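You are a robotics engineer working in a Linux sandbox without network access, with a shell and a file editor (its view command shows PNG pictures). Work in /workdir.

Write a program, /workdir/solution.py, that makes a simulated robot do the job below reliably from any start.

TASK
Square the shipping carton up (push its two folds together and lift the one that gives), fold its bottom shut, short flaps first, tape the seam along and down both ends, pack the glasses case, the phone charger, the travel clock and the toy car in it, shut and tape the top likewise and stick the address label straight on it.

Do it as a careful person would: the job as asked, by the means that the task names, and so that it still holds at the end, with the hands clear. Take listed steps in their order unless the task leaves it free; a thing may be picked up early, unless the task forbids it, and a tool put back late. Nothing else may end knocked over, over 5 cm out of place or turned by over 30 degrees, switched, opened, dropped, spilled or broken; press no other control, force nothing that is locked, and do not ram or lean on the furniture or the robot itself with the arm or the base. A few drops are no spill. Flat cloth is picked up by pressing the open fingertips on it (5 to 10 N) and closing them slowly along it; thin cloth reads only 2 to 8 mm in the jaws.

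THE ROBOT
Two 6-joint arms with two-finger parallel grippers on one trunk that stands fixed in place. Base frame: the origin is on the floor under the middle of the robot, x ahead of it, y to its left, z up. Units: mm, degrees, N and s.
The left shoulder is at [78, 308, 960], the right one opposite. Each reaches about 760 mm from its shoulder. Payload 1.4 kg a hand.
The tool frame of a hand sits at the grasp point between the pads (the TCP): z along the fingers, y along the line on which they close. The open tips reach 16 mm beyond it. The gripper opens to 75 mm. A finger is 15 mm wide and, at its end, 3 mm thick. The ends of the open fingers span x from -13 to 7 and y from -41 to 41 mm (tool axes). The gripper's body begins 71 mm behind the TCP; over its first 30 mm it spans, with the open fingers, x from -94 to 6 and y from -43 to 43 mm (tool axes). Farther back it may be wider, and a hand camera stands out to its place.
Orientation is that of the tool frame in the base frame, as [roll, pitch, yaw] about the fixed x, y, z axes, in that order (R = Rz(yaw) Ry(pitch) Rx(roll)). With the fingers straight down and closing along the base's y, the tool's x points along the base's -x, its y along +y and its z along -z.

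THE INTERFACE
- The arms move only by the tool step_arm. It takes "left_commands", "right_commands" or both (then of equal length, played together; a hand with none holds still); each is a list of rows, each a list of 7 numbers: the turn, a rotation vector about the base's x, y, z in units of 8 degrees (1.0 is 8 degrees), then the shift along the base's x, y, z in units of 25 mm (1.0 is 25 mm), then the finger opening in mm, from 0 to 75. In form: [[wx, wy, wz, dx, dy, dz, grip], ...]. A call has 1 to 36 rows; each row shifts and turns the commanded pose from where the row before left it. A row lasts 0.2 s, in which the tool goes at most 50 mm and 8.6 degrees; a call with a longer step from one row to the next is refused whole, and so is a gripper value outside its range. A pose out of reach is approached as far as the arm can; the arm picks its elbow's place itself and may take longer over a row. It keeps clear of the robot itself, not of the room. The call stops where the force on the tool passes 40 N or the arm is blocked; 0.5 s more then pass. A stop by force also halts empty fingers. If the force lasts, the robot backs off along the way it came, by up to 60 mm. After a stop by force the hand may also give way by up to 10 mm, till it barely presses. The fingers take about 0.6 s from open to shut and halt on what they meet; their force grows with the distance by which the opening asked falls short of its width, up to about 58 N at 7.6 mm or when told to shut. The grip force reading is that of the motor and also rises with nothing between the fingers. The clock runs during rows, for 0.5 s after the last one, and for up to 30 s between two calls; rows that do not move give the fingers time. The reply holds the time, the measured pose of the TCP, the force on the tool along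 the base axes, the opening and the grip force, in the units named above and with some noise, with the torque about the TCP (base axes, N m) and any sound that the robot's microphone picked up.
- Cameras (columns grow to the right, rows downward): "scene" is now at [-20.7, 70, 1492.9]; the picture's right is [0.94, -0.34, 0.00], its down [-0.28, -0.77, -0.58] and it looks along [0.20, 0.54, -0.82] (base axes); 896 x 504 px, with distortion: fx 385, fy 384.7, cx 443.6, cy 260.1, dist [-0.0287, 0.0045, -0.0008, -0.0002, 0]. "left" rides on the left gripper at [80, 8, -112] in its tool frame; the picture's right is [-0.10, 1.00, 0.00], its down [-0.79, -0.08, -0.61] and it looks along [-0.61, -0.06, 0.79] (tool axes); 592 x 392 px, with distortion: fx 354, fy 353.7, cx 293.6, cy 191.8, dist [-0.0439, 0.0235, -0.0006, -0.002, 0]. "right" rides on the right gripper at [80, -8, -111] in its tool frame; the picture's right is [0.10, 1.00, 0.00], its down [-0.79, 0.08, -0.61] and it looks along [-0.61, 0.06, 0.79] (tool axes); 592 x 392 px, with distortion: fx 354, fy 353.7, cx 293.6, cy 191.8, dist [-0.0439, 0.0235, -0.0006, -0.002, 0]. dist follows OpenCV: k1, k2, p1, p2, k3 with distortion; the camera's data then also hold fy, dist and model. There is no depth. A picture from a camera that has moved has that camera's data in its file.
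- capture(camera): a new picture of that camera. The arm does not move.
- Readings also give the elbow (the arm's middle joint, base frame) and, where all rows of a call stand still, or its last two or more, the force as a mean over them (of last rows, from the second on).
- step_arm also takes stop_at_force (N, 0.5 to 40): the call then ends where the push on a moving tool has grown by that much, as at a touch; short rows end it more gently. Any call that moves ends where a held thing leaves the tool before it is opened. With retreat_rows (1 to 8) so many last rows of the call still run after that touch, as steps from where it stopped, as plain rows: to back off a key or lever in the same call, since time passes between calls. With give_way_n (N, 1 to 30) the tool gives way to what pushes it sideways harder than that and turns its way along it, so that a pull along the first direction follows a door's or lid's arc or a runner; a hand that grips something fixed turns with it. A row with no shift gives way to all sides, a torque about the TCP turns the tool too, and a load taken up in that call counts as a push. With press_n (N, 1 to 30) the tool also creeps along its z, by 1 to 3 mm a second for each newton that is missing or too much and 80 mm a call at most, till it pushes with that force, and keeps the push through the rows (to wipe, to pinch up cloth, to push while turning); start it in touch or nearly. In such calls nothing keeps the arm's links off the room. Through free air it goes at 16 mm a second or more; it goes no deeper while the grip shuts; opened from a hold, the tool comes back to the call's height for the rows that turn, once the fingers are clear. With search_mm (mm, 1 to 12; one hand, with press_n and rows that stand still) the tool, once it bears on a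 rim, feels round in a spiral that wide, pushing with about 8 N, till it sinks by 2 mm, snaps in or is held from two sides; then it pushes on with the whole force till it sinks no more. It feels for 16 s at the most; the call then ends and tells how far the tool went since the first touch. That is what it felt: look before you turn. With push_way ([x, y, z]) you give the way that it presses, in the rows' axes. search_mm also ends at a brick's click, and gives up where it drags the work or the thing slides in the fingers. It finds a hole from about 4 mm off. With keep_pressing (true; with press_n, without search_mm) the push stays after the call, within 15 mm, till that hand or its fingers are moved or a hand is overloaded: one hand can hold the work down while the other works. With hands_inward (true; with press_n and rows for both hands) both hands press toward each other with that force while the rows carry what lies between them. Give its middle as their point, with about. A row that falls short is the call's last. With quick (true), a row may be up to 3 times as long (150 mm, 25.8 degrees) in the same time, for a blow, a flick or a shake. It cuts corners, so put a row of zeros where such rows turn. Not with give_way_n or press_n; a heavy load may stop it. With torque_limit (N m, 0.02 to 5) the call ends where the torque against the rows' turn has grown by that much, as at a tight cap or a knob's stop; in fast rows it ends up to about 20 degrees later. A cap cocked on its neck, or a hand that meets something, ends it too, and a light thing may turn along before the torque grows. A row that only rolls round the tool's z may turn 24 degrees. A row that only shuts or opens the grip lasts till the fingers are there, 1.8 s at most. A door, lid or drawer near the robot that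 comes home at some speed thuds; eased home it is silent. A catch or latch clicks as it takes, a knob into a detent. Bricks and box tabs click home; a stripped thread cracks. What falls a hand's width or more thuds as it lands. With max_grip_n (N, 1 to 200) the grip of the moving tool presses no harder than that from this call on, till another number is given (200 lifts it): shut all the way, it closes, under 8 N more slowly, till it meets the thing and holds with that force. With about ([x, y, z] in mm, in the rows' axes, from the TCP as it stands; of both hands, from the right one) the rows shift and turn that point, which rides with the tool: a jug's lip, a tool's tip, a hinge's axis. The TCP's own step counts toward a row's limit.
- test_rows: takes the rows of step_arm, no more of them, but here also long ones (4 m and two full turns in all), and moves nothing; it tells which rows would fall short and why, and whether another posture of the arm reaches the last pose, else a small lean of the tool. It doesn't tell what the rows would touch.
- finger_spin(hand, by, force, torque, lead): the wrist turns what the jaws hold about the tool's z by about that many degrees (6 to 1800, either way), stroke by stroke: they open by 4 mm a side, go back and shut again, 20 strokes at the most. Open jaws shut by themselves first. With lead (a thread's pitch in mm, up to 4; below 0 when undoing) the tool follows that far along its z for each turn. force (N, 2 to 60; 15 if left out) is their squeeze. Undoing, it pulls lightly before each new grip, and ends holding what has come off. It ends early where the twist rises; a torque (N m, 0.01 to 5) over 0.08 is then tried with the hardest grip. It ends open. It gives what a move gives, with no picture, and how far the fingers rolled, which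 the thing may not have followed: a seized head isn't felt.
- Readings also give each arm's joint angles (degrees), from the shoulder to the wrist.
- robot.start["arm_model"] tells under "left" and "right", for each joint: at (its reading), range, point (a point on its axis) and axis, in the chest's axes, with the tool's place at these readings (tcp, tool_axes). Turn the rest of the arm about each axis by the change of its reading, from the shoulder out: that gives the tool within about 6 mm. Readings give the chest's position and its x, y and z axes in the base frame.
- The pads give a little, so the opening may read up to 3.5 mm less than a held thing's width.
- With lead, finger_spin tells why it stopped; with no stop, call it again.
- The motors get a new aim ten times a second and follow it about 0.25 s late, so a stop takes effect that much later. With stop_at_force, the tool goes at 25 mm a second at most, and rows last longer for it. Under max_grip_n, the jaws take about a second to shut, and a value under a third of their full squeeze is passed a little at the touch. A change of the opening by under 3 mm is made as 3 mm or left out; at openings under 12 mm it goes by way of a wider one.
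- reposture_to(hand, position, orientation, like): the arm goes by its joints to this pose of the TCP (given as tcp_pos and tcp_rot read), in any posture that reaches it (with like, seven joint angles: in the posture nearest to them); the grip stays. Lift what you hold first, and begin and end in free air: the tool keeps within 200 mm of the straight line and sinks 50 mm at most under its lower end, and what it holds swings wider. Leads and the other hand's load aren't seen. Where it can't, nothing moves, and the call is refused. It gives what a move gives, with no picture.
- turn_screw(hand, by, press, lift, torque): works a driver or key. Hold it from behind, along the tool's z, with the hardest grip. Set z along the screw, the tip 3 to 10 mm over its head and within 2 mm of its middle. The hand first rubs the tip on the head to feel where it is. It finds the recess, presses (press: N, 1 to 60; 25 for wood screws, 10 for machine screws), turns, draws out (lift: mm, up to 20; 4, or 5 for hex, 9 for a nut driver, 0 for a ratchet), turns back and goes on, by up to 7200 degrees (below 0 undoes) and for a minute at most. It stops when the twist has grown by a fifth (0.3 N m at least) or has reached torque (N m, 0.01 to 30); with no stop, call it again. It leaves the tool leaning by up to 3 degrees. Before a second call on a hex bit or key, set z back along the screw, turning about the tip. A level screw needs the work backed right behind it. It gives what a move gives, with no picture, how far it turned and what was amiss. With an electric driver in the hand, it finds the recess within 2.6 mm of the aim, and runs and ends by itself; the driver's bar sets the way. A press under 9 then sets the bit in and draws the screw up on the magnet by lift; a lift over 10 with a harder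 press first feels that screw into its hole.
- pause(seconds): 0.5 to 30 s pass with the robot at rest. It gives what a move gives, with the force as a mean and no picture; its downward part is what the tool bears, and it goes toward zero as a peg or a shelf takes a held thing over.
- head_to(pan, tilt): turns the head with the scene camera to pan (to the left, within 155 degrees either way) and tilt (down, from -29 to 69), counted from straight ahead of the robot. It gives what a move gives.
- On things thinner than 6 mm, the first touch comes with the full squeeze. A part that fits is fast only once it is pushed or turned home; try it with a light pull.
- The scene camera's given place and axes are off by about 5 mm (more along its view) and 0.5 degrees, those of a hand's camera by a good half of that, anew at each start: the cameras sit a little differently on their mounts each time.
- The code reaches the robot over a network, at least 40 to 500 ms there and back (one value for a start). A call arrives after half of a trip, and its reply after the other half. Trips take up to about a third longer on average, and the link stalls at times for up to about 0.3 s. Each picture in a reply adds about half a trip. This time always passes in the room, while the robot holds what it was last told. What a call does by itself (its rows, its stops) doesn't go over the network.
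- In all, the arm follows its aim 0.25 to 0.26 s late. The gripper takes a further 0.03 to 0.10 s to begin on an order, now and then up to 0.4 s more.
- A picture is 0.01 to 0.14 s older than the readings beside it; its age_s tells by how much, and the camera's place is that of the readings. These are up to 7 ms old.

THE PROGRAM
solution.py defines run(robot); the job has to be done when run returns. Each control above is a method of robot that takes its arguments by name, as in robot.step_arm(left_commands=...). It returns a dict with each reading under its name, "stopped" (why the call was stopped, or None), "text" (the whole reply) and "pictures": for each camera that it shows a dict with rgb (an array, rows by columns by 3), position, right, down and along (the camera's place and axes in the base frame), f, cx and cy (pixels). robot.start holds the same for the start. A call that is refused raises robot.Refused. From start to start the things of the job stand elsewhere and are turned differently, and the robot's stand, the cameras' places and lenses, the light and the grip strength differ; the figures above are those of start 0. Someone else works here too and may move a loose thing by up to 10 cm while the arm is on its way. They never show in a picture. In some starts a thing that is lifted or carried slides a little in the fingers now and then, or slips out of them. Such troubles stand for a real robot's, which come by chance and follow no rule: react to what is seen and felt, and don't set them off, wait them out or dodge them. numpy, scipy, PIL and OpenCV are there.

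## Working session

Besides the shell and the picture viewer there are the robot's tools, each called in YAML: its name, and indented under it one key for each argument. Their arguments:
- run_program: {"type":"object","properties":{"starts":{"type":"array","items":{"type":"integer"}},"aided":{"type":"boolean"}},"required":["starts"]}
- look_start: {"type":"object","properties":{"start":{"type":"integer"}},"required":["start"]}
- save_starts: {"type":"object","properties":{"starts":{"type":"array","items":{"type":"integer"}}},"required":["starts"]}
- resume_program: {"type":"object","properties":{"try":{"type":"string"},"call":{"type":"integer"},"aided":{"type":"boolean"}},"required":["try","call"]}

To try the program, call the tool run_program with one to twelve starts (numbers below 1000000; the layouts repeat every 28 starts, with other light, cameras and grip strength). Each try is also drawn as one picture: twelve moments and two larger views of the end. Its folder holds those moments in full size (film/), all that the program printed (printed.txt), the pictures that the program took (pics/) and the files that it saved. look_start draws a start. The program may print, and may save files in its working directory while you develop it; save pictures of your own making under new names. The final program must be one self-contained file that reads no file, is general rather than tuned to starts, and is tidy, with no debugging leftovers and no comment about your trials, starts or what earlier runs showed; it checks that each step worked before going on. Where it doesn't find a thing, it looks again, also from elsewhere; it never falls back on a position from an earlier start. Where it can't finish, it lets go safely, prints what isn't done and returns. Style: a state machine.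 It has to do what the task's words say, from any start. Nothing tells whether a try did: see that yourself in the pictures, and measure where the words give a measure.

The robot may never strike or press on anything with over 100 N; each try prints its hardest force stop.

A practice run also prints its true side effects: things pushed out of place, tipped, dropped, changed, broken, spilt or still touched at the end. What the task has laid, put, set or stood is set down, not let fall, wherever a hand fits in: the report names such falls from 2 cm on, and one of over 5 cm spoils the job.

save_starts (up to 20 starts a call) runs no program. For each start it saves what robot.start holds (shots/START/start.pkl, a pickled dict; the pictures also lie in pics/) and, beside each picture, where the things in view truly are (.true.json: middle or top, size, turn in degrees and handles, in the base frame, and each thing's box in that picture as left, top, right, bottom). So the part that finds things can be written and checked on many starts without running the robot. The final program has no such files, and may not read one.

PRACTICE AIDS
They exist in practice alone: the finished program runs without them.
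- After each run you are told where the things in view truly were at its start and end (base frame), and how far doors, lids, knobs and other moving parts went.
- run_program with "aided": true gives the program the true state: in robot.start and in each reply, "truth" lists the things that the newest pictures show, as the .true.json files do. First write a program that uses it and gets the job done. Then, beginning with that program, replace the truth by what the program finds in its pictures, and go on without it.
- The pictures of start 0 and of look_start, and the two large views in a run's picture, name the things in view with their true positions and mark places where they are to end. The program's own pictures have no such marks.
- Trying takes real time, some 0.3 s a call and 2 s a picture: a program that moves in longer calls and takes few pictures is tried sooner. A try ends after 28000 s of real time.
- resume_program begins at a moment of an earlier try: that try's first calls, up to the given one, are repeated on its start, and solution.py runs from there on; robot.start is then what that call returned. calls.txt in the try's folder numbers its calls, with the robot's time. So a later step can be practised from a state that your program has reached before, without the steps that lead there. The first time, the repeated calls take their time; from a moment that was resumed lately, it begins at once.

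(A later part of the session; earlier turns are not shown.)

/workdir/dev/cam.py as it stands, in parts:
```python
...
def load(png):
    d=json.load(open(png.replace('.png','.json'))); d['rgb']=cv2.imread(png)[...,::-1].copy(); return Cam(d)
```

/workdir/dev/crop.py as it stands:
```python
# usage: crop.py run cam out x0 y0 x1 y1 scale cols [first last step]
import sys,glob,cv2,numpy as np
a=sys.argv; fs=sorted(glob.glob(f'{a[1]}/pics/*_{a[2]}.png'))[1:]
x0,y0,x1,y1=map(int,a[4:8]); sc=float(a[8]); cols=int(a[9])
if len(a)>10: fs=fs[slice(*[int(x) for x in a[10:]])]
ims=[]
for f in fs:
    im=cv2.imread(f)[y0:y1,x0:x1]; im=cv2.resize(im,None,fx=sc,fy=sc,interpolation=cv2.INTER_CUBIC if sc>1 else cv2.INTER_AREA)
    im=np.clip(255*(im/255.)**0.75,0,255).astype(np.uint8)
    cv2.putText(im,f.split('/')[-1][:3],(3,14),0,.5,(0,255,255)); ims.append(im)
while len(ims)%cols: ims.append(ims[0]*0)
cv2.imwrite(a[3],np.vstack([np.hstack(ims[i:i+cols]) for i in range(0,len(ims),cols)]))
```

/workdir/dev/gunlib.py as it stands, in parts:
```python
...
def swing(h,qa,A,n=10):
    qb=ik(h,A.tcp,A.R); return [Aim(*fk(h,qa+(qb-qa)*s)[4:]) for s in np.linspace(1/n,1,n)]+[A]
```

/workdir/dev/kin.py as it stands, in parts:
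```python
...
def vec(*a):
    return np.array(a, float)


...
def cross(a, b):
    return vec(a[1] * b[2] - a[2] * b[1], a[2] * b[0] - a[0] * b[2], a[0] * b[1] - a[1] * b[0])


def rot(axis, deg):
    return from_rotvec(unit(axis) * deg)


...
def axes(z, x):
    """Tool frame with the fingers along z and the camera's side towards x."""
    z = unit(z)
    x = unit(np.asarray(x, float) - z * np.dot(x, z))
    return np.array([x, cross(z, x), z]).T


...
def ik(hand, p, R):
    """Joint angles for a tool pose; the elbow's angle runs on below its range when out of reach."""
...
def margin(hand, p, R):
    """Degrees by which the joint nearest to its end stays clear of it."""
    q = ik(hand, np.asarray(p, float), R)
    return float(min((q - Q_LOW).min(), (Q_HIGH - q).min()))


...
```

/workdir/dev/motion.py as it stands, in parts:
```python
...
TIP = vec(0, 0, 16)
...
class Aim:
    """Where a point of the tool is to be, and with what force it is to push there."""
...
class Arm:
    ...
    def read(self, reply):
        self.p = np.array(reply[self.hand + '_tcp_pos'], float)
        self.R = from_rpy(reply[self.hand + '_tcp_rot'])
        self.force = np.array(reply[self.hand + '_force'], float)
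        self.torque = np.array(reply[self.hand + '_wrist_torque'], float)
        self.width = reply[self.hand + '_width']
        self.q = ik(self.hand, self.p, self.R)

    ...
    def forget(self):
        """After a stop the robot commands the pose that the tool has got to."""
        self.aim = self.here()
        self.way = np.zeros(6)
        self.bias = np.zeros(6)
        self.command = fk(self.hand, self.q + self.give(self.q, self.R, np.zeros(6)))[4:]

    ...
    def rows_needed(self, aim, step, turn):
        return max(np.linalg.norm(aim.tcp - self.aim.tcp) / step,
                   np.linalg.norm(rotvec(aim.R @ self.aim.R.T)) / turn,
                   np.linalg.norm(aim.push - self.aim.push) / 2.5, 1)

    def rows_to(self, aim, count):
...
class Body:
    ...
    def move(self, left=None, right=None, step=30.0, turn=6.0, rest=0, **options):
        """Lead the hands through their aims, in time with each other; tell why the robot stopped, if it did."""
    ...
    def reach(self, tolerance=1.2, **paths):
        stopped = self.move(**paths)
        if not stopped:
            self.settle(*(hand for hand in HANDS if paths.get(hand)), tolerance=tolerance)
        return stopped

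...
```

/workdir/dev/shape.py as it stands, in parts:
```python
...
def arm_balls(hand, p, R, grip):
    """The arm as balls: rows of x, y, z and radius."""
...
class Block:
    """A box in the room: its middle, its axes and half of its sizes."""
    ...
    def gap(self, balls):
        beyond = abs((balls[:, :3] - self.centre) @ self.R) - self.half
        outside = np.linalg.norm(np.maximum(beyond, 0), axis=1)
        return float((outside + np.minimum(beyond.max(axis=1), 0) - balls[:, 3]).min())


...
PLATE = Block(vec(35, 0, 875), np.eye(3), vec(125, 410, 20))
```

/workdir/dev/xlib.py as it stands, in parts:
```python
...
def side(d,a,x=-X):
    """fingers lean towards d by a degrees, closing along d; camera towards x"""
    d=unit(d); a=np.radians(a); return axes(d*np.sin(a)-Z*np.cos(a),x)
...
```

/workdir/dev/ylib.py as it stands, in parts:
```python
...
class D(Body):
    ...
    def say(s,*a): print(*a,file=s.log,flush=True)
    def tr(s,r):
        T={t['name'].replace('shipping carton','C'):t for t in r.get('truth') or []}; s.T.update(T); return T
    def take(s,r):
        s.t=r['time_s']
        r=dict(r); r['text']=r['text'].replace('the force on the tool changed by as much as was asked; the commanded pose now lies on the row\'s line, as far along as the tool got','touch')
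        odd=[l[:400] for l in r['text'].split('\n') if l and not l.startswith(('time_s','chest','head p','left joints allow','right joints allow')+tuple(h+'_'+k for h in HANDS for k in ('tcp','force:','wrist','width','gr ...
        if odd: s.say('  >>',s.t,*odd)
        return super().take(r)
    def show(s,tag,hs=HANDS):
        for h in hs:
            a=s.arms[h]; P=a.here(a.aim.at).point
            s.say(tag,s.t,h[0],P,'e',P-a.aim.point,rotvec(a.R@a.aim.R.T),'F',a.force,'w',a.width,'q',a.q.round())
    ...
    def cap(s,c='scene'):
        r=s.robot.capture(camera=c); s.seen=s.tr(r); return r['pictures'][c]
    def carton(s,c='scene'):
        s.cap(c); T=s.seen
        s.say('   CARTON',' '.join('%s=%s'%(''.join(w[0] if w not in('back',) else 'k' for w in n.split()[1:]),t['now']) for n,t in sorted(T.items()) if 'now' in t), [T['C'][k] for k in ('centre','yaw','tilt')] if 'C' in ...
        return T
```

View /tmp/a.png

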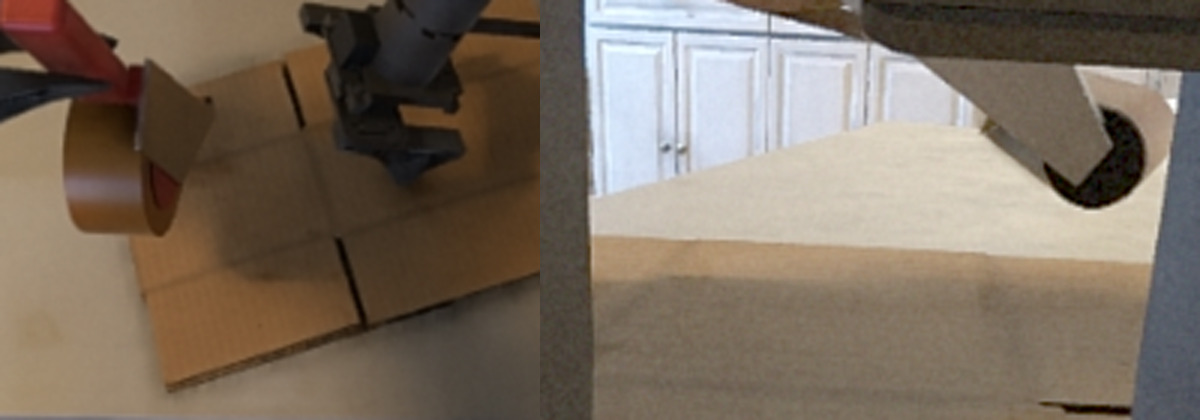

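```bash
cd /workdir
cat > solution.py <<'E'
import sys; sys.path.insert(0,'/workdir/dev')
from gunlib import *
def run(robot):
    b=D(robot,'023_start27')
    b.move(right=[b.right.aim.by(-Y*60,push=NONE),b.right.aim.by(-Y*250+Z*20,push=NONE)])
    L=b.left.aim.by(Z*8,push=NONE)
    b.move(left=[L,Aim(vec(300,6,770),side(X,22,Y),TIP),Aim(vec(280,6,800),side(X,5,Y),TIP),Aim(vec(280,30,940),side(X,10,Y),TIP,grip=40)],tag='out')
    T=b.carton(); C=vec(*T['C']['centre'][:2],740); u=rot(Z,T['C']['yaw'])@X; v=cross(Z,u)
    def A(pitch,dv,dz,**k): return Aim(C+v*dv+Z*dz,rot(u,-pitch)@axes(rot(Z,-25)@v,-u),**k)
    b.move(left=swing('left',b.left.q,A(15,-120,260)),tag='swung')
    b.reach(left=[A(15,-155,230),A(15,-155,168)],tag='before'); b.cap('left')
    b.reach(left=A(15,-107,155),tag='in'); b.move(left=A(15,-107,155,grip=0),rest=2,tag='pinch'); b.carton()
    for a in ((30,-100,195),(45,-90,230),(75,-70,295),(80,-20,280),(80,10,255),(80,40,234)):
        b.move(left=A(*a),step=10,turn=4,tag=str(a)); b.carton()
    b.move(left=b.left.aim.by(grip=40),rest=2); b.move(left=b.left.aim.by(Z*50-v*15)); b.carton()
E
python3 - <<'E'
import sys; sys.path.insert(0,'/workdir/dev')
from gunlib import *
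from shape import *
C=vec(480,32,740); u=-Y; v=X
def A(pitch,dv,dz,**k): return Aim(C+v*dv+Z*dz,rot(u,-pitch)@axes(rot(Z,-25)@v,-u),**k)
a0=Aim(vec(280,30,940),side(X,10,Y),TIP)
box=Block(C+Z*78,np.eye(3),vec(127,113,78))
for a in swing('left',ik('left',a0.tcp,a0.R),A(15,-120,260))+[A(*x) for x in((15,-155,230),(15,-155,168),(15,-107,155),(30,-100,195),(45,-90,230),(75,-70,295),(80,-20,280),(80,10,255),(80,40,234),(80,25,284))]:
    B=arm_balls('left',a.tcp,a.R,40); print(a.tcp,a.R[:,2],ik('left',a.tcp,a.R),round(margin('left',a.tcp,a.R)),round(PLATE.gap(B)),round(box.gap(B)))
E
```

```text
[294.5  18.6 946.2] [ 0.3 -0.1 -1. ] [ 59.2  17.2  93.7  57.1 101.  -35.6] 31 109 51
[310.4   8.7 940.6] [ 0.4 -0.2 -0.9] [ 59.3  15.   99.5  46.7 103.5 -40. ] 41 113 41
[324.7   0.8 938.7] [ 0.4 -0.2 -0.9] [ 59.4  12.8 105.2  36.3 106.  -44.3] 52 115 38
[337.   -4.7 940.3] [ 0.5 -0.3 -0.8] [ 59.5  10.5 111.   25.9 108.5 -48.6] 62 116 30
[347.2  -7.3 945.1] [ 0.6 -0.3 -0.7] [ 59.6   8.3 116.8  15.5 110.9 -52.9] 58 118 24
[355.   -6.7 952.6] [ 0.7 -0.4 -0.6] [ 59.7   6.1 122.6   5.1 113.4 -57.2] 52 120 27
[360.3  -2.6 962.4] [ 0.7 -0.4 -0.5] [ 59.8   3.9 128.3  -5.3 115.9 -61.5] 47 120 36
[362.9   5.2 973.9] [ 0.8 -0.4 -0.4] [ 59.9   1.7 134.1 -15.8 118.4 -65.8] 41 120 47
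[362.8  16.7 986.7] [ 0.8 -0.4 -0.3] [ 60.   -0.6 139.9 -26.2 120.8 -70.1] 35 120 60
[ 360.   32. 1000.] [ 0.9 -0.4 -0.2] [ 60.2  -2.8 145.6 -36.6 123.3 -74.4] 29 117 73
[ 360.   32. 1000.] [ 0.9 -0.4 -0.2] [ 60.2  -2.8 145.6 -36.6 123.3 -74.4] 29 117 73
[325.  32. 970.] [ 0.9 -0.4 -0.2] [ 66.9  -0.2 152.  -44.  129.8 -72. ] 23 75 49
[325.  32. 908.] [ 0.9 -0.4 -0.2] [ 66.9  17.9 155.8 -65.9 129.8 -72. ] 19 22 18
[373.  32. 895.] [ 0.9 -0.4 -0.2] [ 57.8  25.1 150.8 -70.  121.1 -75.2] 18 23 -30
[380.  32. 935.] [ 0.8 -0.4 -0.5] [ 53.9   4.5 140.8 -25.9 112.7 -64. ] 34 109 8
[390.  32. 970.] [ 0.6 -0.4 -0.6] [ 48.5   0.9 122.8   7.2 101.5 -57.3] 52 155 45
[ 410.   32. 1035.] [ 0.2 -0.4 -0.9] [ 37.8  19.5  71.5  62.1  79.  -52.9] 26 147 118
[ 460.   32. 1020.] [ 0.2 -0.4 -0.9] [ 32.7  35.6  49.5  72.9  74.3 -56.5] 15 130 104
[490.  32. 995.] [ 0.2 -0.4 -0.9] [ 30.7  42.4  43.8  72.3  73.5 -58.4] 16 120 79
[520.  32. 974.] [ 0.2 -0.4 -0.9] [ 28.9  52.5  30.6  76.   72.9 -60.2] 12 104 58
[ 505.   32. 1024.] [ 0.2 -0.4 -0.9] [ 29.7  55.2   4.2  89.8  73.2 -59.3] -15 99 108
```

```bash
cd /workdir && sed -i 's/b.move(left=b.left.aim.by(Z\*50-v\*15)); b.carton()/b.move(left=[A(65,25,280),A(60,-80,300)]); b.carton()/' solution.py
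```

```text
(no output)
```

resume_program:
  try: "023_start27"
  call: 117
  aided: true

```text
start 27: the program ran to its end; ended at 233 s after 28 calls; force stops 0; side effects: none; picture: runs/031_start27/film.png
truly, at the start (base frame, mm): shipping carton middle [448.0, 25.0, 742.0], turned -88.0 degrees; glasses case middle [306.0, -433.0, 762.0], turned 170.0 degrees; shipping carton inside top [404.0, 24.0, 818.0], turned -88.0 degrees; phone charger middle [401.0, -361.0, 758.0], turned 164.0 degrees; travel clock middle [328.0, -342.0, 772.0], turned 173.0 degrees; toy car middle [252.0, -325.0, 763.0], turned 171.0 degrees; address label middle [514.0, -417.0, 815.0], turned -96.0 degrees; lost property tray middle [316.0, -388.0, 747.0], turned 168.0 degrees; shipping carton left bottom flap middle [362.0, 58.0, 748.0], turned to 0.0 degrees (shut 90.0, open 0.0); shipping carton front bottom flap middle [359.0, 22.0, 742.0], turned to 0.0 degrees (shut 90.0, open 0.0); shipping carton back bottom flap middle [364.0, -127.0, 751.0], turned to 0.0 degrees (shut 90.0, open 0.0); shipping carton right bottom flap middle [369.0, -162.0, 744.0], turned to -0.0 degrees (shut 90.0, open 0.0); shipping carton left wall middle [447.0, 60.0, 748.0], turned to 2.0 degrees (shut 90.0, open 0.0); shipping carton right wall middle [453.0, -160.0, 744.0], turned to 2.0 degrees (shut 90.0, open 0.0); label feeder middle [540.0, -420.0, 777.0], turned -96.0 degrees; shipping carton back wall middle [452.0, -125.0, 751.0], turned to 178.0 degrees (shut 90.0, open 0.0)
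truly, at the end (base frame, mm): shipping carton middle [517.0, 32.0, 742.0], turned -84.0 degrees; glasses case middle [306.0, -433.0, 762.0], turned 170.0 degrees; shipping carton inside top [473.0, 27.0, 818.0], turned -84.0 degrees; phone charger middle [401.0, -361.0, 758.0], turned 164.0 degrees; travel clock middle [328.0, -342.0, 772.0], turned 173.0 degrees; toy car middle [252.0, -325.0, 763.0], turned 171.0 degrees; address label middle [514.0, -417.0, 815.0], turned -96.0 degrees; shipping carton back bottom flap middle [431.0, 1.0, 894.0], turned to -0.7 degrees (shut 90.0, open 0.0); shipping carton back wall middle [520.0, 10.0, 894.0], turned to 98.5 degrees (shut 90.0, open 0.0); label feeder middle [540.0, -420.0, 777.0], turned -96.0 degrees; shipping carton left bottom flap middle [423.0, 124.0, 818.0], turned to 0.2 degrees (shut 90.0, open 0.0); shipping carton right bottom flap middle [445.0, -99.0, 817.0], turned to -0.0 degrees (shut 90.0, open 0.0); lost property tray middle [316.0, -388.0, 747.0], turned 168.0 degrees; shipping carton back top flap middle [608.0, 19.0, 894.0], turned to 0.1 degrees (shut 90.0, open 0.0); shipping carton left wall middle [507.0, 132.0, 818.0], turned to 81.5 degrees (shut 90.0, open 0.0); shipping carton right wall middle [530.0, -90.0, 818.0], turned to 81.5 degrees (shut 90.0, open 0.0)
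truly, parts that move: shipping carton left bottom flap turns from 90 (shut) to 0 (open) degrees: 0 at the start, 0 to 0.2 on the way, 0.2 at the end; shipping carton front bottom flap turns from 90 (shut) to 0 (open) degrees: 0 at the start, 0 to 0.5 on the way, 0.5 at the end; shipping carton back bottom flap turns from 90 (shut) to 0 (open) degrees: 0 at the start, -1.1 to 0 on the way, -0.7 at the end; shipping carton right bottom flap turns from 90 (shut) to 0 (open) degrees: -0 at the start, -0 to -0 on the way, -0 at the end; shipping carton left wall turns from 90 (shut) to 0 (open) degrees: 2 at the start, 2 to 89.5 on the way, 81.5 at the end; shipping carton right wall turns from 90 (shut) to 0 (open) degrees: 2 at the start, 2 to 89.5 on the way, 81.5 at the end; shipping carton back wall turns from 90 (shut) to 0 (open) degrees: 178 at the start, 90.5 to 178 on the way, 98.5 at the end; shipping carton back top flap turns from 90 (shut) to 0 (open) degrees: 0 at the start, 0 to 0.1 on the way, 0.1 at the end
```

```bash
cd /workdir && d=$(ls -d runs/* | tail -1); cut -c1-200 $d/log.txt | grep -v "mean force"; python3 dev/crop.py $d scene /tmp/a.png 220 100 540 380 0.9 5
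```

```text
out 199.9 l [328.4 -12.  885.9] e [ 48.4 -42.  -54.1] [ 3.5 -2.6 -8.8] F [-0.1 -0.9 -1. ] w 40.0 q [ 58.  34.  80.  61. 102. -41.]
   CARTON kbf=-1.1 ktf=0.0 kw=92.1 fbf=0.4 lbf=0.2 rbf=-0.0 rw=87.9 [[482.0, 30.0, 742.0], -89.0, 0]
swung 205.6 l [344.1  68.  976.5] e [-17.9  40.1 -23.5] [ 3.3  8.4 10.8] F [ 0.7 -1.3  0.6] w 40.0 q [ 62.  -5. 142. -15. 134. -61.]
before 207.5 l [309.9  82.4 903.4] e [-17.1  55.1  -4.6] [ 3.1  8.9 10.7] F [0.  0.4 1.2] w 40.0 q [ 68.   4. 155. -34. 138. -56.]
  >> 212.6 left hand out of reach, approached as far as the arm can: row 1 (row 1: the arm would meet the robot's body; short by 20.0 mm and 7.0 degrees)
in 212.6 l [307.7  65.4 829. ] e [0. 0. 0.] [0. 0. 0.] F [-0.9  1.1  0.8] w 40.0 q [ 69.  26. 152. -40. 135. -80.]
pinch 215.2 l [375.4  23.2 891.6] e [ 0.4 -4.9 -3.4] [ 0.7  0.1 -0.8] F [-1.1  0.8  1.3] w 0.0 q [ 58.  27. 148. -69. 122. -75.]
   CARTON kbf=-0.3 ktf=0.1 kw=98.1 fbf=0.5 lbf=0.2 lw=81.9 rbf=-0.0 rw=81.9 [[513.0, 33.0, 742.0], -84.0, 0]
(30, -100, 195) 217.3 l [383.6  22.1 935. ] e [ 1.6 -6.2  0. ] [-0.5 -0.4 -0.7] F [-0.1  0.2 -1.7] w 0.0 q [ 55.   7. 139. -26. 114. -64.]
   CARTON kbf=-0.7 ktf=0.1 kw=98.5 fbf=0.5 lbf=0.2 lw=81.5 rbf=-0.0 rw=81.5 [[517.0, 32.0, 742.0], -84.0, 0]
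(45, -90, 230) 219.4 l [392.4  21.8 965.3] e [ 0.4 -6.6 -4.7] [-0.2 -0.2 -0.7] F [-0.8  0.9 -0.9] w 0.0 q [ 49.   3. 122.   6. 103. -56.]
   CARTON kbf=-0.7 ktf=0.1 kw=98.5 fbf=0.5 lbf=0.2 rbf=-0.0 rw=81.5 [[517.0, 32.0, 742.0], -84.0, 0]
(75, -70, 295) 222.2 l [ 413.4   22.9 1032.4] e [ 1.4 -5.9 -2.6] [-0.5 -0.3 -0. ] F [-2.6  1.  -1.9] w 0.0 q [ 39.  21.  71.  61.  80. -51.]
   CARTON kbf=-0.7 ktf=0.1 kw=98.5 lbf=0.2 lw=81.5 rbf=-0.0 rw=81.5 [[517.0, 32.0, 742.0], -84.0, 0]
(80, -20, 280) 224.5 l [ 463.3   22.8 1018. ] e [ 1.3 -6.9 -2. ] [-0.6 -0.5 -0. ] F [-2.5  2.7 -2.1] w 0.0 q [ 33.  37.  49.  72.  75. -55.]
   CARTON kbf=-0.7 ktf=0.1 kw=98.5 lbf=0.2 lw=81.5 rbf=-0.0 rw=81.5 [[517.0, 32.0, 742.0], -84.0, 0]
(80, 10, 255) 226.4 l [492.8  23.8 993.5] e [ 0.8 -6.4 -1.5] [-0.6 -0.4  0. ] F [-4.4  1.9 -2.3] w 0.0 q [ 31.  43.  43.  71.  74. -57.]
   CARTON kbf=-0.7 ktf=0.1 kw=98.5 lbf=0.2 ltf=0.0 lw=81.5 rbf=-0.0 rw=81.5 [[517.0, 32.0, 742.0], -84.0, 0]
(80, 40, 234) 228.4 l [523.1  23.8 970.8] e [ 1.1 -6.9 -3.2] [-0.3 -0.1 -0.2] F [-3.8  1.8 -1.7] w 0.0 q [ 30.  55.  26.  77.  73. -59.]
   CARTON kbf=-0.7 ktf=0.1 kw=98.5 lbf=0.2 ltf=0.0 lw=81.5 rbf=-0.0 rtf=-0.0 rw=81.5 [[517.0, 32.0, 742.0], -84.0, 0]
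   CARTON kbf=-0.7 ktf=0.1 kw=98.5 lbf=0.2 lw=81.5 rbf=-0.0 rw=81.5 [[517.0, 32.0, 742.0], -84.0, 0]
```

View /tmp/a.png

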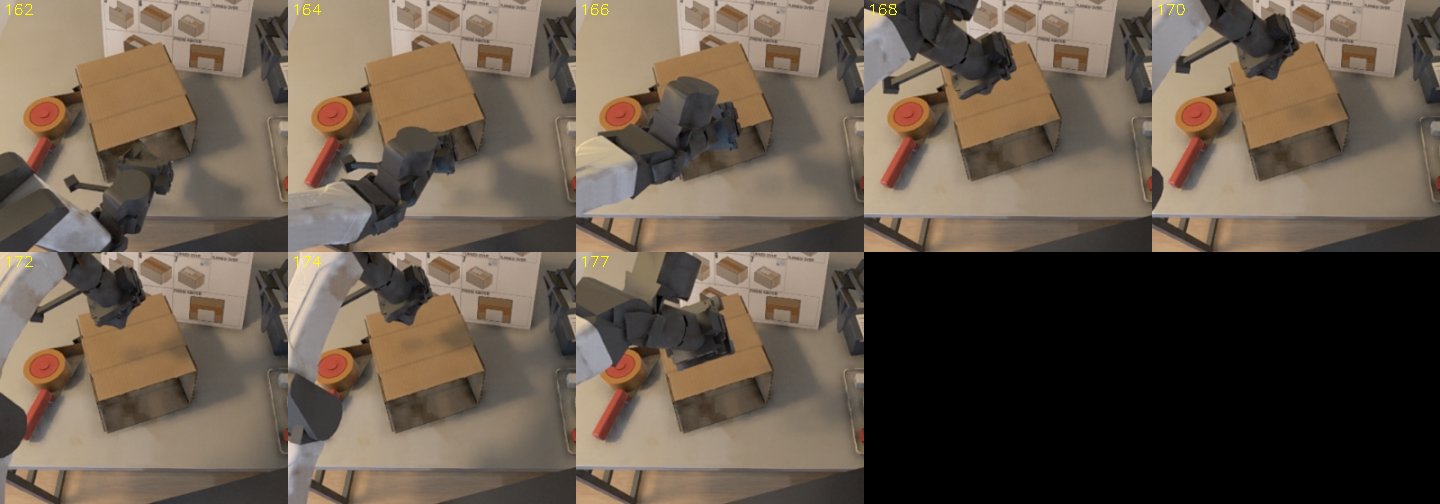

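```bash
cd /workdir && cp solution.py dev/e31.py && cat > solution.py <<'E'
import sys; sys.path.insert(0,'/workdir/dev')
from gunlib import *
from shape import *
import copy
def run(robot):
    b=D(robot,'023_start27')
    b.move(right=[b.right.aim.by(-Y*60,push=NONE),b.right.aim.by(-Y*250+Z*20,push=NONE)],tag='r'); b.show('l',['left'])
    L=b.left.aim.by(Z*8,push=NONE)
    for A in [L,Aim(vec(300,6,770),side(X,22,Y),TIP),Aim(vec(280,6,800),side(X,5,Y),TIP),Aim(vec(280,18,870),side(X,7,Y),TIP),Aim(vec(280,30,940),side(X,10,Y),TIP,grip=40)]:
        a=copy.deepcopy(b.left); rows=a.rows_to(A,math.ceil(a.rows_needed(A,30,6))); b.say(robot.test_rows(left_commands=rows)['text'])
        b.move(left=A,tag='out'); b.say(PLATE.gap(arm_balls('left',*b.left.command,0)))
E
sed -n 118,124p runs/031_start27/calls.txt
```

```text
118 195.3 s step_arm
119 199.9 s step_arm
120 200.1 s capture
121 205.6 s step_arm
122 207.5 s step_arm
123 208.5 s step_arm
124 209.4 s step_arm
```

resume_program:
  try: "023_start27"
  call: 117

```text
start 27: the program ran to its end; ended at 204 s after 11 calls; force stops 0; side effects: none; picture: runs/032_start27/film.png
truly, at the start (base frame, mm): shipping carton middle [448.0, 25.0, 742.0], turned -88.0 degrees; glasses case middle [306.0, -433.0, 762.0], turned 170.0 degrees; shipping carton inside top [404.0, 24.0, 818.0], turned -88.0 degrees; phone charger middle [401.0, -361.0, 758.0], turned 164.0 degrees; travel clock middle [328.0, -342.0, 772.0], turned 173.0 degrees; toy car middle [252.0, -325.0, 763.0], turned 171.0 degrees; address label middle [514.0, -417.0, 815.0], turned -96.0 degrees; lost property tray middle [316.0, -388.0, 747.0], turned 168.0 degrees; shipping carton left bottom flap middle [362.0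, 58.0, 748.0], turned to 0.0 degrees (shut 90.0, open 0.0); shipping carton front bottom flap middle [359.0, 22.0, 742.0], turned to 0.0 degrees (shut 90.0, open 0.0); shipping carton back bottom flap middle [364.0, -127.0, 751.0], turned to 0.0 degrees (shut 90.0, open 0.0); shipping carton right bottom flap middle [369.0, -162.0, 744.0], turned to -0.0 degrees (shut 90.0, open 0.0); shipping carton left wall middle [447.0, 60.0, 748.0], turned to 2.0 degrees (shut 90.0, open 0.0); shipping carton right wall middle [453.0, -160.0, 744.0], turned to 2.0 degrees (shut 90.0, open 0.0); label feeder middle [540.0, -420.0, 777.0], turned -96.0 degrees; shipping carton back wall middle [452.0, -125.0, 751.0], turned to 178.0 degrees (shut 90.0, open 0.0)
truly, at the end (base frame, mm): shipping carton middle [483.0, 31.0, 742.0], turned -89.0 degrees; glasses case middle [306.0, -433.0, 762.0], turned 170.0 degrees; shipping carton inside top [439.0, 31.0, 818.0], turned -89.0 degrees; phone charger middle [401.0, -361.0, 758.0], turned 164.0 degrees; travel clock middle [328.0, -342.0, 772.0], turned 173.0 degrees; toy car middle [252.0, -325.0, 763.0], turned 171.0 degrees; address label middle [514.0, -417.0, 815.0], turned -96.0 degrees; shipping carton back bottom flap middle [394.0, 28.0, 895.0], turned to -0.0 degrees (shut 90.0, open 0.0); shipping carton right bottom flap middle [399.0, -82.0, 818.0], turned to -0.0 degrees (shut 90.0, open 0.0); shipping carton back wall middle [483.0, 29.0, 895.0], turned to 90.9 degrees (shut 90.0, open 0.0); shipping carton front bottom flap middle [394.0, 30.0, 742.0], turned to 0.0 degrees (shut 90.0, open 0.0); shipping carton left bottom flap middle [397.0, 141.0, 819.0], turned to 0.2 degrees (shut 90.0, open 0.0); shipping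 carton right wall middle [484.0, -82.0, 819.0], turned to 89.1 degrees (shut 90.0, open 0.0); label feeder middle [540.0, -420.0, 777.0], turned -96.0 degrees; shipping carton left wall middle [482.0, 142.0, 819.0], turned to 89.1 degrees (shut 90.0, open 0.0); lost property tray middle [316.0, -388.0, 747.0], turned 168.0 degrees
truly, parts that move: shipping carton left bottom flap turns from 90 (shut) to 0 (open) degrees: 0 at the start, 0 to 0.2 on the way, 0.2 at the end; shipping carton front bottom flap turns from 90 (shut) to 0 (open) degrees: 0 at the start, 0 to 0 on the way, 0 at the end; shipping carton back bottom flap turns from 90 (shut) to 0 (open) degrees: 0 at the start, -0.1 to 0 on the way, -0 at the end; shipping carton right bottom flap turns from 90 (shut) to 0 (open) degrees: -0 at the start, -0 to -0 on the way, -0 at the end; shipping carton left wall turns from 90 (shut) to 0 (open) degrees: 2 at the start, 2 to 89.5 on the way, 89.1 at the end; shipping carton right wall turns from 90 (shut) to 0 (open) degrees: 2 at the start, 2 to 89.5 on the way, 89.1 at the end; shipping carton back wall turns from 90 (shut) to 0 (open) degrees: 178 at the start, 90.5 to 178 on the way, 90.9 at the end; shipping carton back top flap turns from 90 (shut) to 0 (open) degrees: 0 at the start, 0 to 0 on the way, 0 at the end
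```

```bash
cd /workdir && d=$(ls -d runs/* | tail -1); cut -c1-300 $d/log.txt | grep -v "mean force"
```

```text
r 195.3 r [ 445.4 -339.1  900.9] e [0.5 0.7 1.9] [ 0.1 -0.8 -0.2] F [-4.1  0.2 -1.1] w 74.9 q [-11.  39.  67.  78.  65. -10.]
l 195.3 l [346.6   7.6 746.5] e [ 6.   1.3 -9.5] [ 1.8  0.4 -1.8] F [-3.7  3.  13.2] w 0.0 q [ 66.  45. 116.  -3. 133. -34.]
every row is in reach
out 197.5 l [341.1   8.9 759.6] e [ 0.5  2.7 -4.4] [ 0.6  0.4 -0.1] F [-0.3 -1.  -1.7] w 0.0 q [ 67.  42. 116.   1. 134. -30.]
-40.17096270904682
every row is in reach
out 199.5 l [330.2 -18.5 753.5] e [ 30.2 -24.5 -16.5] [ 0.7 -3.1 -5.7] F [-1.2  2.1  1. ] w 0.0 q [ 62.  42. 103.  21. 111. -36.]
2.949626210054511
every row is in reach
out 201.1 l [320.5 -20.8 751.8] e [ 40.5 -26.8 -48.2] [ 3.3 -3.2 -9.6] F [-1.5  3.1 -0.2] w 0.0 q [ 59.  48.  87.  42.  98. -41.]
46.28622797099281
every row is in reach
out 202.7 l [324.3 -14.3 816.8] e [ 44.3 -32.3 -53.2] [ 3.6 -2.8 -9.1] F [ 0.  -0.3 -1.2] w 0.0 q [ 58.  40.  85.  51. 100. -41.]
65.98928111770313
every row is in reach
out 204.3 l [327.8 -11.3 887.2] e [ 47.8 -41.3 -52.8] [ 3.2 -2.5 -8.8] F [-0.1  0.8 -1.7] w 40.0 q [ 58.  34.  80.  61. 101. -41.]
112.68015191763035
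```

```bash
cd /workdir && python3 - <<'E'
import sys,pickle; sys.path.insert(0,'dev')
from ylib import *
f=open('runs/032_start27/hist.pkl','rb'); last=None
try:
    while 1:
        e=pickle.load(f); bb=e[1]['left']['bias']
        if last is None or abs(bb-last).max()>1: print(e[0],bb)
        last=bb.copy()
except EOFError: pass
E
sed -e 's/b.move(left=\[L,Aim(vec(300/b.move(left=L); b.left.forget(); b.move(left=[Aim(vec(300/' dev/e31.py > solution.py
```

```text
3.9 [0. 0. 0. 0. 0. 0.]
43.2 [ 1.7  0.9  1.1 -3.7  4.6  0.1]
44.2 [ 3.2  1.4  3.  -7.3  8.6  0.5]
45.1 [  4.8   1.9   4.9 -10.9  12.6   0.8]
46.1 [  6.4   2.4   6.9 -14.4  16.6   1.1]
47.3 [0. 0. 0. 0. 0. 0.]
49.2 [ 1.5 -0.3  1.9 -2.7  4.   0.4]
50.1 [ 3.  -0.5  3.8 -5.3  8.1  0.7]
51.1 [ 4.5 -0.8  5.7 -8.  12.1  1.1]
52.1 [  6.   -1.    7.6 -10.6  16.2   1.4]
55.2 [  6.7  -3.2  11.9 -18.2  19.3  -1.3]
56.2 [  6.9  -2.6  11.3 -20.9  19.6  -3.4]
57.1 [  6.6  -2.   11.  -22.2  19.4  -4.9]
```

resume_program:
  try: "023_start27"
  call: 117
  aided: true

```text
start 27: the program ran to its end; ended at 232 s after 28 calls; force stops 0; side effects: none; picture: runs/033_start27/film.png
truly, at the start (base frame, mm): shipping carton middle [448.0, 25.0, 742.0], turned -88.0 degrees; glasses case middle [306.0, -433.0, 762.0], turned 170.0 degrees; shipping carton inside top [404.0, 24.0, 818.0], turned -88.0 degrees; phone charger middle [401.0, -361.0, 758.0], turned 164.0 degrees; travel clock middle [328.0, -342.0, 772.0], turned 173.0 degrees; toy car middle [252.0, -325.0, 763.0], turned 171.0 degrees; address label middle [514.0, -417.0, 815.0], turned -96.0 degrees; lost property tray middle [316.0, -388.0, 747.0], turned 168.0 degrees; shipping carton left bottom flap middle [362.0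, 58.0, 748.0], turned to 0.0 degrees (shut 90.0, open 0.0); shipping carton front bottom flap middle [359.0, 22.0, 742.0], turned to 0.0 degrees (shut 90.0, open 0.0); shipping carton back bottom flap middle [364.0, -127.0, 751.0], turned to 0.0 degrees (shut 90.0, open 0.0); shipping carton right bottom flap middle [369.0, -162.0, 744.0], turned to -0.0 degrees (shut 90.0, open 0.0); shipping carton left wall middle [447.0, 60.0, 748.0], turned to 2.0 degrees (shut 90.0, open 0.0); shipping carton right wall middle [453.0, -160.0, 744.0], turned to 2.0 degrees (shut 90.0, open 0.0); label feeder middle [540.0, -420.0, 777.0], turned -96.0 degrees; shipping carton back wall middle [452.0, -125.0, 751.0], turned to 178.0 degrees (shut 90.0, open 0.0)
truly, at the end (base frame, mm): shipping carton middle [363.0, 52.0, 866.0], turned -90.0 degrees; glasses case middle [306.0, -433.0, 762.0], turned 170.0 degrees; shipping carton inside top [440.0, 53.0, 911.0], turned -90.0 degrees; phone charger middle [401.0, -361.0, 758.0], turned 164.0 degrees; travel clock middle [328.0, -342.0, 772.0], turned 173.0 degrees; toy car middle [252.0, -325.0, 763.0], turned 171.0 degrees; address label middle [514.0, -417.0, 815.0], turned -96.0 degrees; shipping carton front bottom flap middle [363.0, 52.0, 955.0], turned to 0.4 degrees (shut 90.0, open 0.0); shipping carton left bottom flap middle [439.0, 151.0, 951.0], turned to 0.2 degrees (shut 90.0, open 0.0); shipping carton back bottom flap middle [516.0, 27.0, 955.0], turned to -1.3 degrees (shut 90.0, open 0.0); shipping carton right bottom flap middle [439.0, -72.0, 951.0], turned to -0.0 degrees (shut 90.0, open 0.0); shipping carton left wall middle [439.0, 151.0, 866.0], turned to 79.9 degrees (shut 90.0, open 0.0); shipping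 carton back wall middle [515.0, 27.0, 866.0], turned to 100.1 degrees (shut 90.0, open 0.0); shipping carton right wall middle [439.0, -72.0, 866.0], turned to 79.9 degrees (shut 90.0, open 0.0); label feeder middle [540.0, -420.0, 777.0], turned -96.0 degrees; lost property tray middle [316.0, -388.0, 747.0], turned 168.0 degrees
truly, parts that move: shipping carton left bottom flap turns from 90 (shut) to 0 (open) degrees: 0 at the start, 0 to 0.2 on the way, 0.2 at the end; shipping carton front bottom flap turns from 90 (shut) to 0 (open) degrees: 0 at the start, 0 to 0.4 on the way, 0.4 at the end; shipping carton back bottom flap turns from 90 (shut) to 0 (open) degrees: 0 at the start, -17.1 to 4 on the way, -1.3 at the end; shipping carton right bottom flap turns from 90 (shut) to 0 (open) degrees: -0 at the start, -0 to -0 on the way, -0 at the end; shipping carton left wall turns from 90 (shut) to 0 (open) degrees: 2 at the start, 2 to 89.5 on the way, 79.9 at the end; shipping carton right wall turns from 90 (shut) to 0 (open) degrees: 2 at the start, 2 to 89.5 on the way, 79.9 at the end; shipping carton back wall turns from 90 (shut) to 0 (open) degrees: 178 at the start, 90.5 to 178 on the way, 100.1 at the end; shipping carton back top flap turns from 90 (shut) to 0 (open) degrees: 0 at the start, 0 to 0 on the way, 0 at the end
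```

```bash
cd /workdir && d=$(ls -d runs/* | tail -1); cut -c1-200 $d/log.txt | grep -v "mean force"; python3 dev/crop.py $d scene /tmp/a.png 220 100 540 380 0.9 5
```

```text
out 200.6 l [278.8  29.8 943.8] e [-1.2 -0.2  3.8] [ 0.1 -0.5  0.4] F [-0.3  0.8 -0.9] w 40.0 q [ 59.  19.  87.  68.  99. -31.]
   CARTON kbf=0.0 kw=90.5 fbf=-0.0 lbf=0.2 rbf=-0.0 rtf=-0.0 rw=89.5 [[477.0, 32.0, 742.0], -91.0, 0]
swung 206.1 l [ 354.9   33.  1005.2] e [-2.1 -1.1  5.2] [-0.7 -0.3 -0.1] F [ 0.9 -1.6  1.5] w 40.0 q [ 61.  -5. 147. -36. 123. -75.]
before 207.8 l [319.6  36.2 908.7] e [-2.4  1.5  0.7] [-0.2 -0.2  0.4] F [1.9 0.  1.5] w 40.0 q [ 67.  17. 158. -67. 130. -72.]
in 211.2 l [371.6  31.1 896.9] e [ 1.6 -2.8  1.9] [-0.5 -0.4  0. ] F [-1.8  1.2  1. ] w 40.0 q [ 58.  25. 151. -71. 120. -76.]
pinch 213.8 l [374.   29.8 917.4] e [ 4.  -4.1 22.4] [-1.9 -3.4 -0.4] F [-0.1 -0.6  1.4] w 2.6 q [ 58.  23. 152. -74. 120. -78.]
   CARTON kbf=-11.6 ktf=0.0 kw=93.3 fbf=0.4 lbf=0.2 lw=86.7 rbf=-0.0 rw=86.7 [[476.0, 32.0, 745.0], -90.0, 1]
(30, -100, 195) 215.9 l [383.3  31.8 954.1] e [ 6.3 -1.9 19.1] [-0.9 -3.8 -0.1] F [-0.1  0.3 -0.4] w 2.6 q [ 54.   2. 142. -29. 113. -67.]
   CARTON kbf=-15.0 ktf=0.0 kw=92.3 fbf=0.4 lbf=0.2 lw=87.7 rbf=-0.0 rw=87.7 [[448.0, 36.0, 761.0], -89.0, 12]
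(45, -90, 230) 217.9 l [396.6  32.1 989.1] e [ 9.6 -1.5 19.1] [-1.1 -4.5  0.2] F [-0.6  0.4 -0.5] w 2.6 q [ 48.  -1. 124.   4. 102. -60.]
   CARTON kbf=-17.1 ktf=0.0 kw=92.6 fbf=0.4 lbf=0.2 rbf=-0.0 rtf=-0.0 rw=87.4 [[418.0, 37.0, 786.0], -89.0, 24]
(75, -70, 295) 220.6 l [ 405.4   36.  1033.7] e [-1.6  2.8 -1.3] [0.3 0.7 0.6] F [-2.4  2.3 -3. ] w 2.6 q [ 38.  19.  73.  63.  79. -53.]
   CARTON kbf=-5.4 ktf=0.0 kw=95.8 fbf=0.4 lbf=0.2 lw=84.2 rbf=-0.0 rw=84.2 [[284.0, 50.0, 884.0], -88.0, 72]
(80, -20, 280) 223.0 l [ 455.9   33.3 1019.3] e [-1.1  1.  -0.7] [0.  0.3 0.5] F [-4.4  1.6 -2.9] w 2.6 q [ 33.  35.  51.  72.  74. -57.]
   CARTON kbf=-5.4 ktf=0.0 kw=95.8 fbf=0.4 lbf=0.2 lw=84.2 rbf=-0.0 rw=84.2 [[323.0, 46.0, 881.0], -88.0, 77]
(80, 10, 255) 224.9 l [483.2  32.7 998.1] e [-3.8  0.9  3.1] [-0.3  0.4  0.7] F [-0.7 -0.3 -1.3] w 2.6 q [ 31.  41.  46.  72.  73. -58.]
   CARTON kbf=-2.4 ktf=0.0 kw=97.6 fbf=0.4 lbf=0.2 lw=82.4 rbf=-0.0 rw=82.4 [[346.0, 48.0, 868.0], -88.0, 80]
(80, 40, 234) 227.0 l [510.6  30.6 979.3] e [-6.4 -0.7  5.3] [-0.9  1.3  0.6] F [-4.1  1.3  0.1] w 2.6 q [ 29.  51.  33.  76.  71. -60.]
   CARTON kbf=4.0 ktf=0.0 kw=100.0 fbf=0.4 lbf=0.2 lw=80.0 rbf=-0.0 rw=80.0 [[364.0, 50.0, 868.0], -88.0, 88]
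   CARTON kbf=-1.3 kw=100.1 fbf=0.4 lbf=0.2 lw=79.9 rbf=-0.0 rw=79.9 [[363.0, 52.0, 866.0], -90.0, 90]
```

View /tmp/a.png

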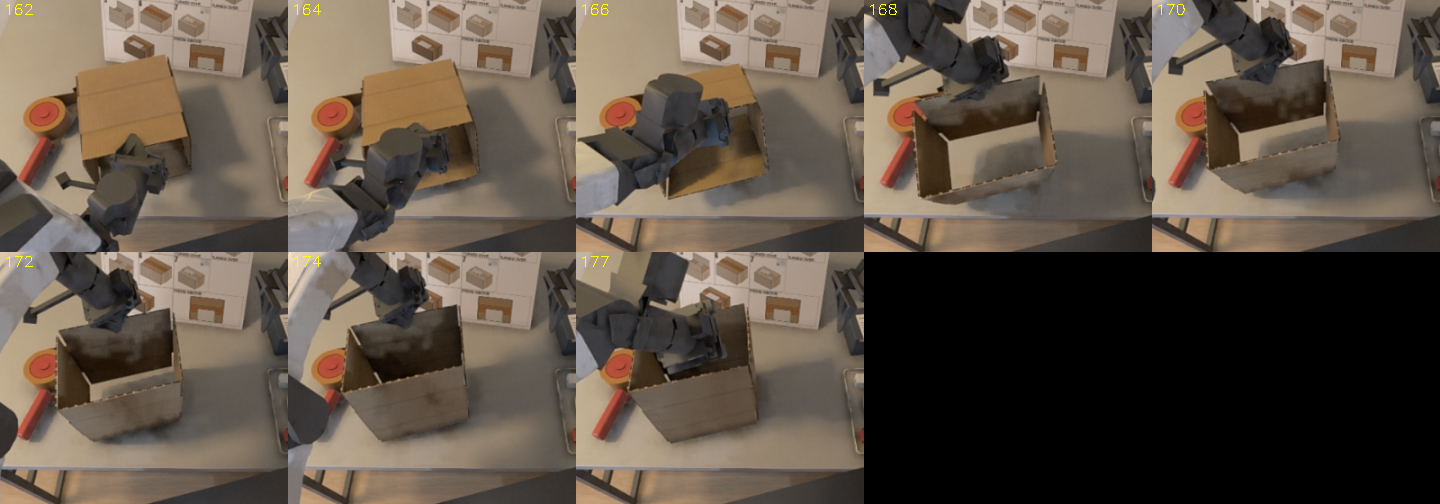

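```bash
cd /workdir && cp solution.py dev/e33.py
python3 - <<'E'
s=open('dev/ylib.py').read()
s=s.replace("        s.t=r['time_s']\n","        s.t=r['time_s']; s.seen=s.tr(r)\n")
s=s.replace("s.cap(c); T=s.seen","\n        if c: s.cap(c)\n        T=s.seen".lstrip())
s=s.replace("'gripper_f','joint','elbow')","'gripper_f','joint','elbow','mean')")
open('dev/ylib.py','w').write(s)
E
cat > solution.py <<'E'
import sys; sys.path.insert(0,'/workdir/dev')
from gunlib import *
def run(robot):
    b=D(robot,'033_start27')
    def F(name,d):
        t=b.T['C %s bottom flap'%name]; H=vec(*t['centre'][:2],t['pivot'][2]); R=axes(d*.3+X*.25-Z,-X)
        def at(ph,rho=45,off=6): 
            a=np.radians(ph); return Aim(H+rho*(Z*np.cos(a)+d*np.sin(a))+off*(Z*np.sin(a)-d*np.cos(a)),R,TIP,grip=0)
        return at
    b.move(left=swing('left',b.left.q,Aim(vec(430,250,1020),axes(-Y*.3+X*.4-Z,-X),TIP,grip=0),3)); b.carton()
    L,R=F('left',-Y),F('right',Y)
    b.reach(left=L(0,off=40),right=[R(0,off=100),R(0,off=25)],tag='ready'); b.carton()
    now=0
    for top in (45,90,120,150):
        b.move(right=[R(p) for p in range(now,top+1,15)],step=8,tag='fold %d'%top); b.carton(None)
        b.move(right=[R(p,off=10) for p in range(top,-1,-15)],step=12); b.carton()
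    robot.pause(seconds=10); b.carton()
    b.move(left=[L(p) for p in range(0,151,15)],step=8,tag='fold left'); b.carton(None); robot.pause(seconds=10); b.carton()
    b.move(left=[L(p,off=10) for p in range(150,-1,-15)],step=12); b.carton()
E
tail -1 runs/033_start27/calls.txt
```

```text
145 231.4 s capture
```

resume_program:
  try: "033_start27"
  call: 145
  aided: true

```text
start 27: the program ran to its end; ended at 308 s after 27 calls; force stops 0; side effects: lp carton right bottom is still touched; picture: runs/034_start27/film.png
truly, at the start (base frame, mm): shipping carton middle [448.0, 25.0, 742.0], turned -88.0 degrees; glasses case middle [306.0, -433.0, 762.0], turned 170.0 degrees; shipping carton inside top [404.0, 24.0, 818.0], turned -88.0 degrees; phone charger middle [401.0, -361.0, 758.0], turned 164.0 degrees; travel clock middle [328.0, -342.0, 772.0], turned 173.0 degrees; toy car middle [252.0, -325.0, 763.0], turned 171.0 degrees; address label middle [514.0, -417.0, 815.0], turned -96.0 degrees; lost property tray middle [316.0, -388.0, 747.0], turned 168.0 degrees; shipping carton left bottom flap middle [362.0, 58.0, 748.0], turned to 0.0 degrees (shut 90.0, open 0.0); shipping carton front bottom flap middle [359.0, 22.0, 742.0], turned to 0.0 degrees (shut 90.0, open 0.0); shipping carton back bottom flap middle [364.0, -127.0, 751.0], turned to 0.0 degrees (shut 90.0, open 0.0); shipping carton right bottom flap middle [369.0, -162.0, 744.0], turned to -0.0 degrees (shut 90.0, open 0.0); shipping carton left wall middle [447.0, 60.0, 748.0], turned to 2.0 degrees (shut 90.0, open 0.0); shipping carton right wall middle [453.0, -160.0, 744.0], turned to 2.0 degrees (shut 90.0, open 0.0); label feeder middle [540.0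, -420.0, 777.0], turned -96.0 degrees; shipping carton back wall middle [452.0, -125.0, 751.0], turned to 178.0 degrees (shut 90.0, open 0.0)
truly, at the end (base frame, mm): shipping carton middle [361.0, 23.0, 866.0], turned -78.0 degrees; glasses case middle [306.0, -433.0, 762.0], turned 170.0 degrees; shipping carton inside top [436.0, 39.0, 911.0], turned -78.0 degrees; phone charger middle [401.0, -361.0, 758.0], turned 164.0 degrees; travel clock middle [328.0, -342.0, 772.0], turned 173.0 degrees; toy car middle [252.0, -325.0, 763.0], turned 171.0 degrees; address label middle [514.0, -417.0, 815.0], turned -96.0 degrees; shipping carton right bottom flap middle [460.0, -92.0, 951.0], turned to 2.2 degrees (shut 90.0, open 0.0); shipping carton left bottom flap middle [415.0, 124.0, 951.0], turned to 1.5 degrees (shut 90.0, open 0.0); shipping carton right wall middle [460.0, -94.0, 866.0], turned to 72.4 degrees (shut 90.0, open 0.0); shipping carton left wall middle [415.0, 125.0, 866.0], turned to 72.4 degrees (shut 90.0, open 0.0); shipping carton back bottom flap middle [515.0, 9.0, 955.0], turned to -1.3 degrees (shut 90.0, open 0.0); shipping carton front bottom flap middle [361.0, 23.0, 955.0], turned to 0.4 degrees (shut 90.0, open 0.0); shipping carton back wall middle [514.0, 9.0, 866.0], turned to 107.6 degrees (shut 90.0, open 0.0); shipping carton right top flap middle [460.0, -94.0, 782.0], turned to -0.0 degrees (shut 90.0, open 0.0); shipping carton left top flap middle [415.0, 125.0, 782.0], turned to 0.0 degrees (shut 90.0, open 0.0)
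truly, parts that move: shipping carton left bottom flap turns from 90 (shut) to 0 (open) degrees: 0 at the start, 0 to 1.7 on the way, 1.5 at the end; shipping carton front bottom flap turns from 90 (shut) to 0 (open) degrees: 0 at the start, 0 to 0.4 on the way, 0.4 at the end; shipping carton back bottom flap turns from 90 (shut) to 0 (open) degrees: 0 at the start, -17.1 to 4 on the way, -1.3 at the end; shipping carton right bottom flap turns from 90 (shut) to 0 (open) degrees: -0 at the start, -0.6 to 5 on the way, 2.2 at the end; shipping carton left wall turns from 90 (shut) to 0 (open) degrees: 2 at the start, 2 to 89.5 on the way, 72.4 at the end; shipping carton right wall turns from 90 (shut) to 0 (open) degrees: 2 at the start, 2 to 89.5 on the way, 72.4 at the end; shipping carton back wall turns from 90 (shut) to 0 (open) degrees: 178 at the start, 90.5 to 178 on the way, 107.6 at the end; shipping carton back top flap turns from 90 (shut) to 0 (open) degrees: 0 at the start, 0 to 0 on the way, 0 at the end
```

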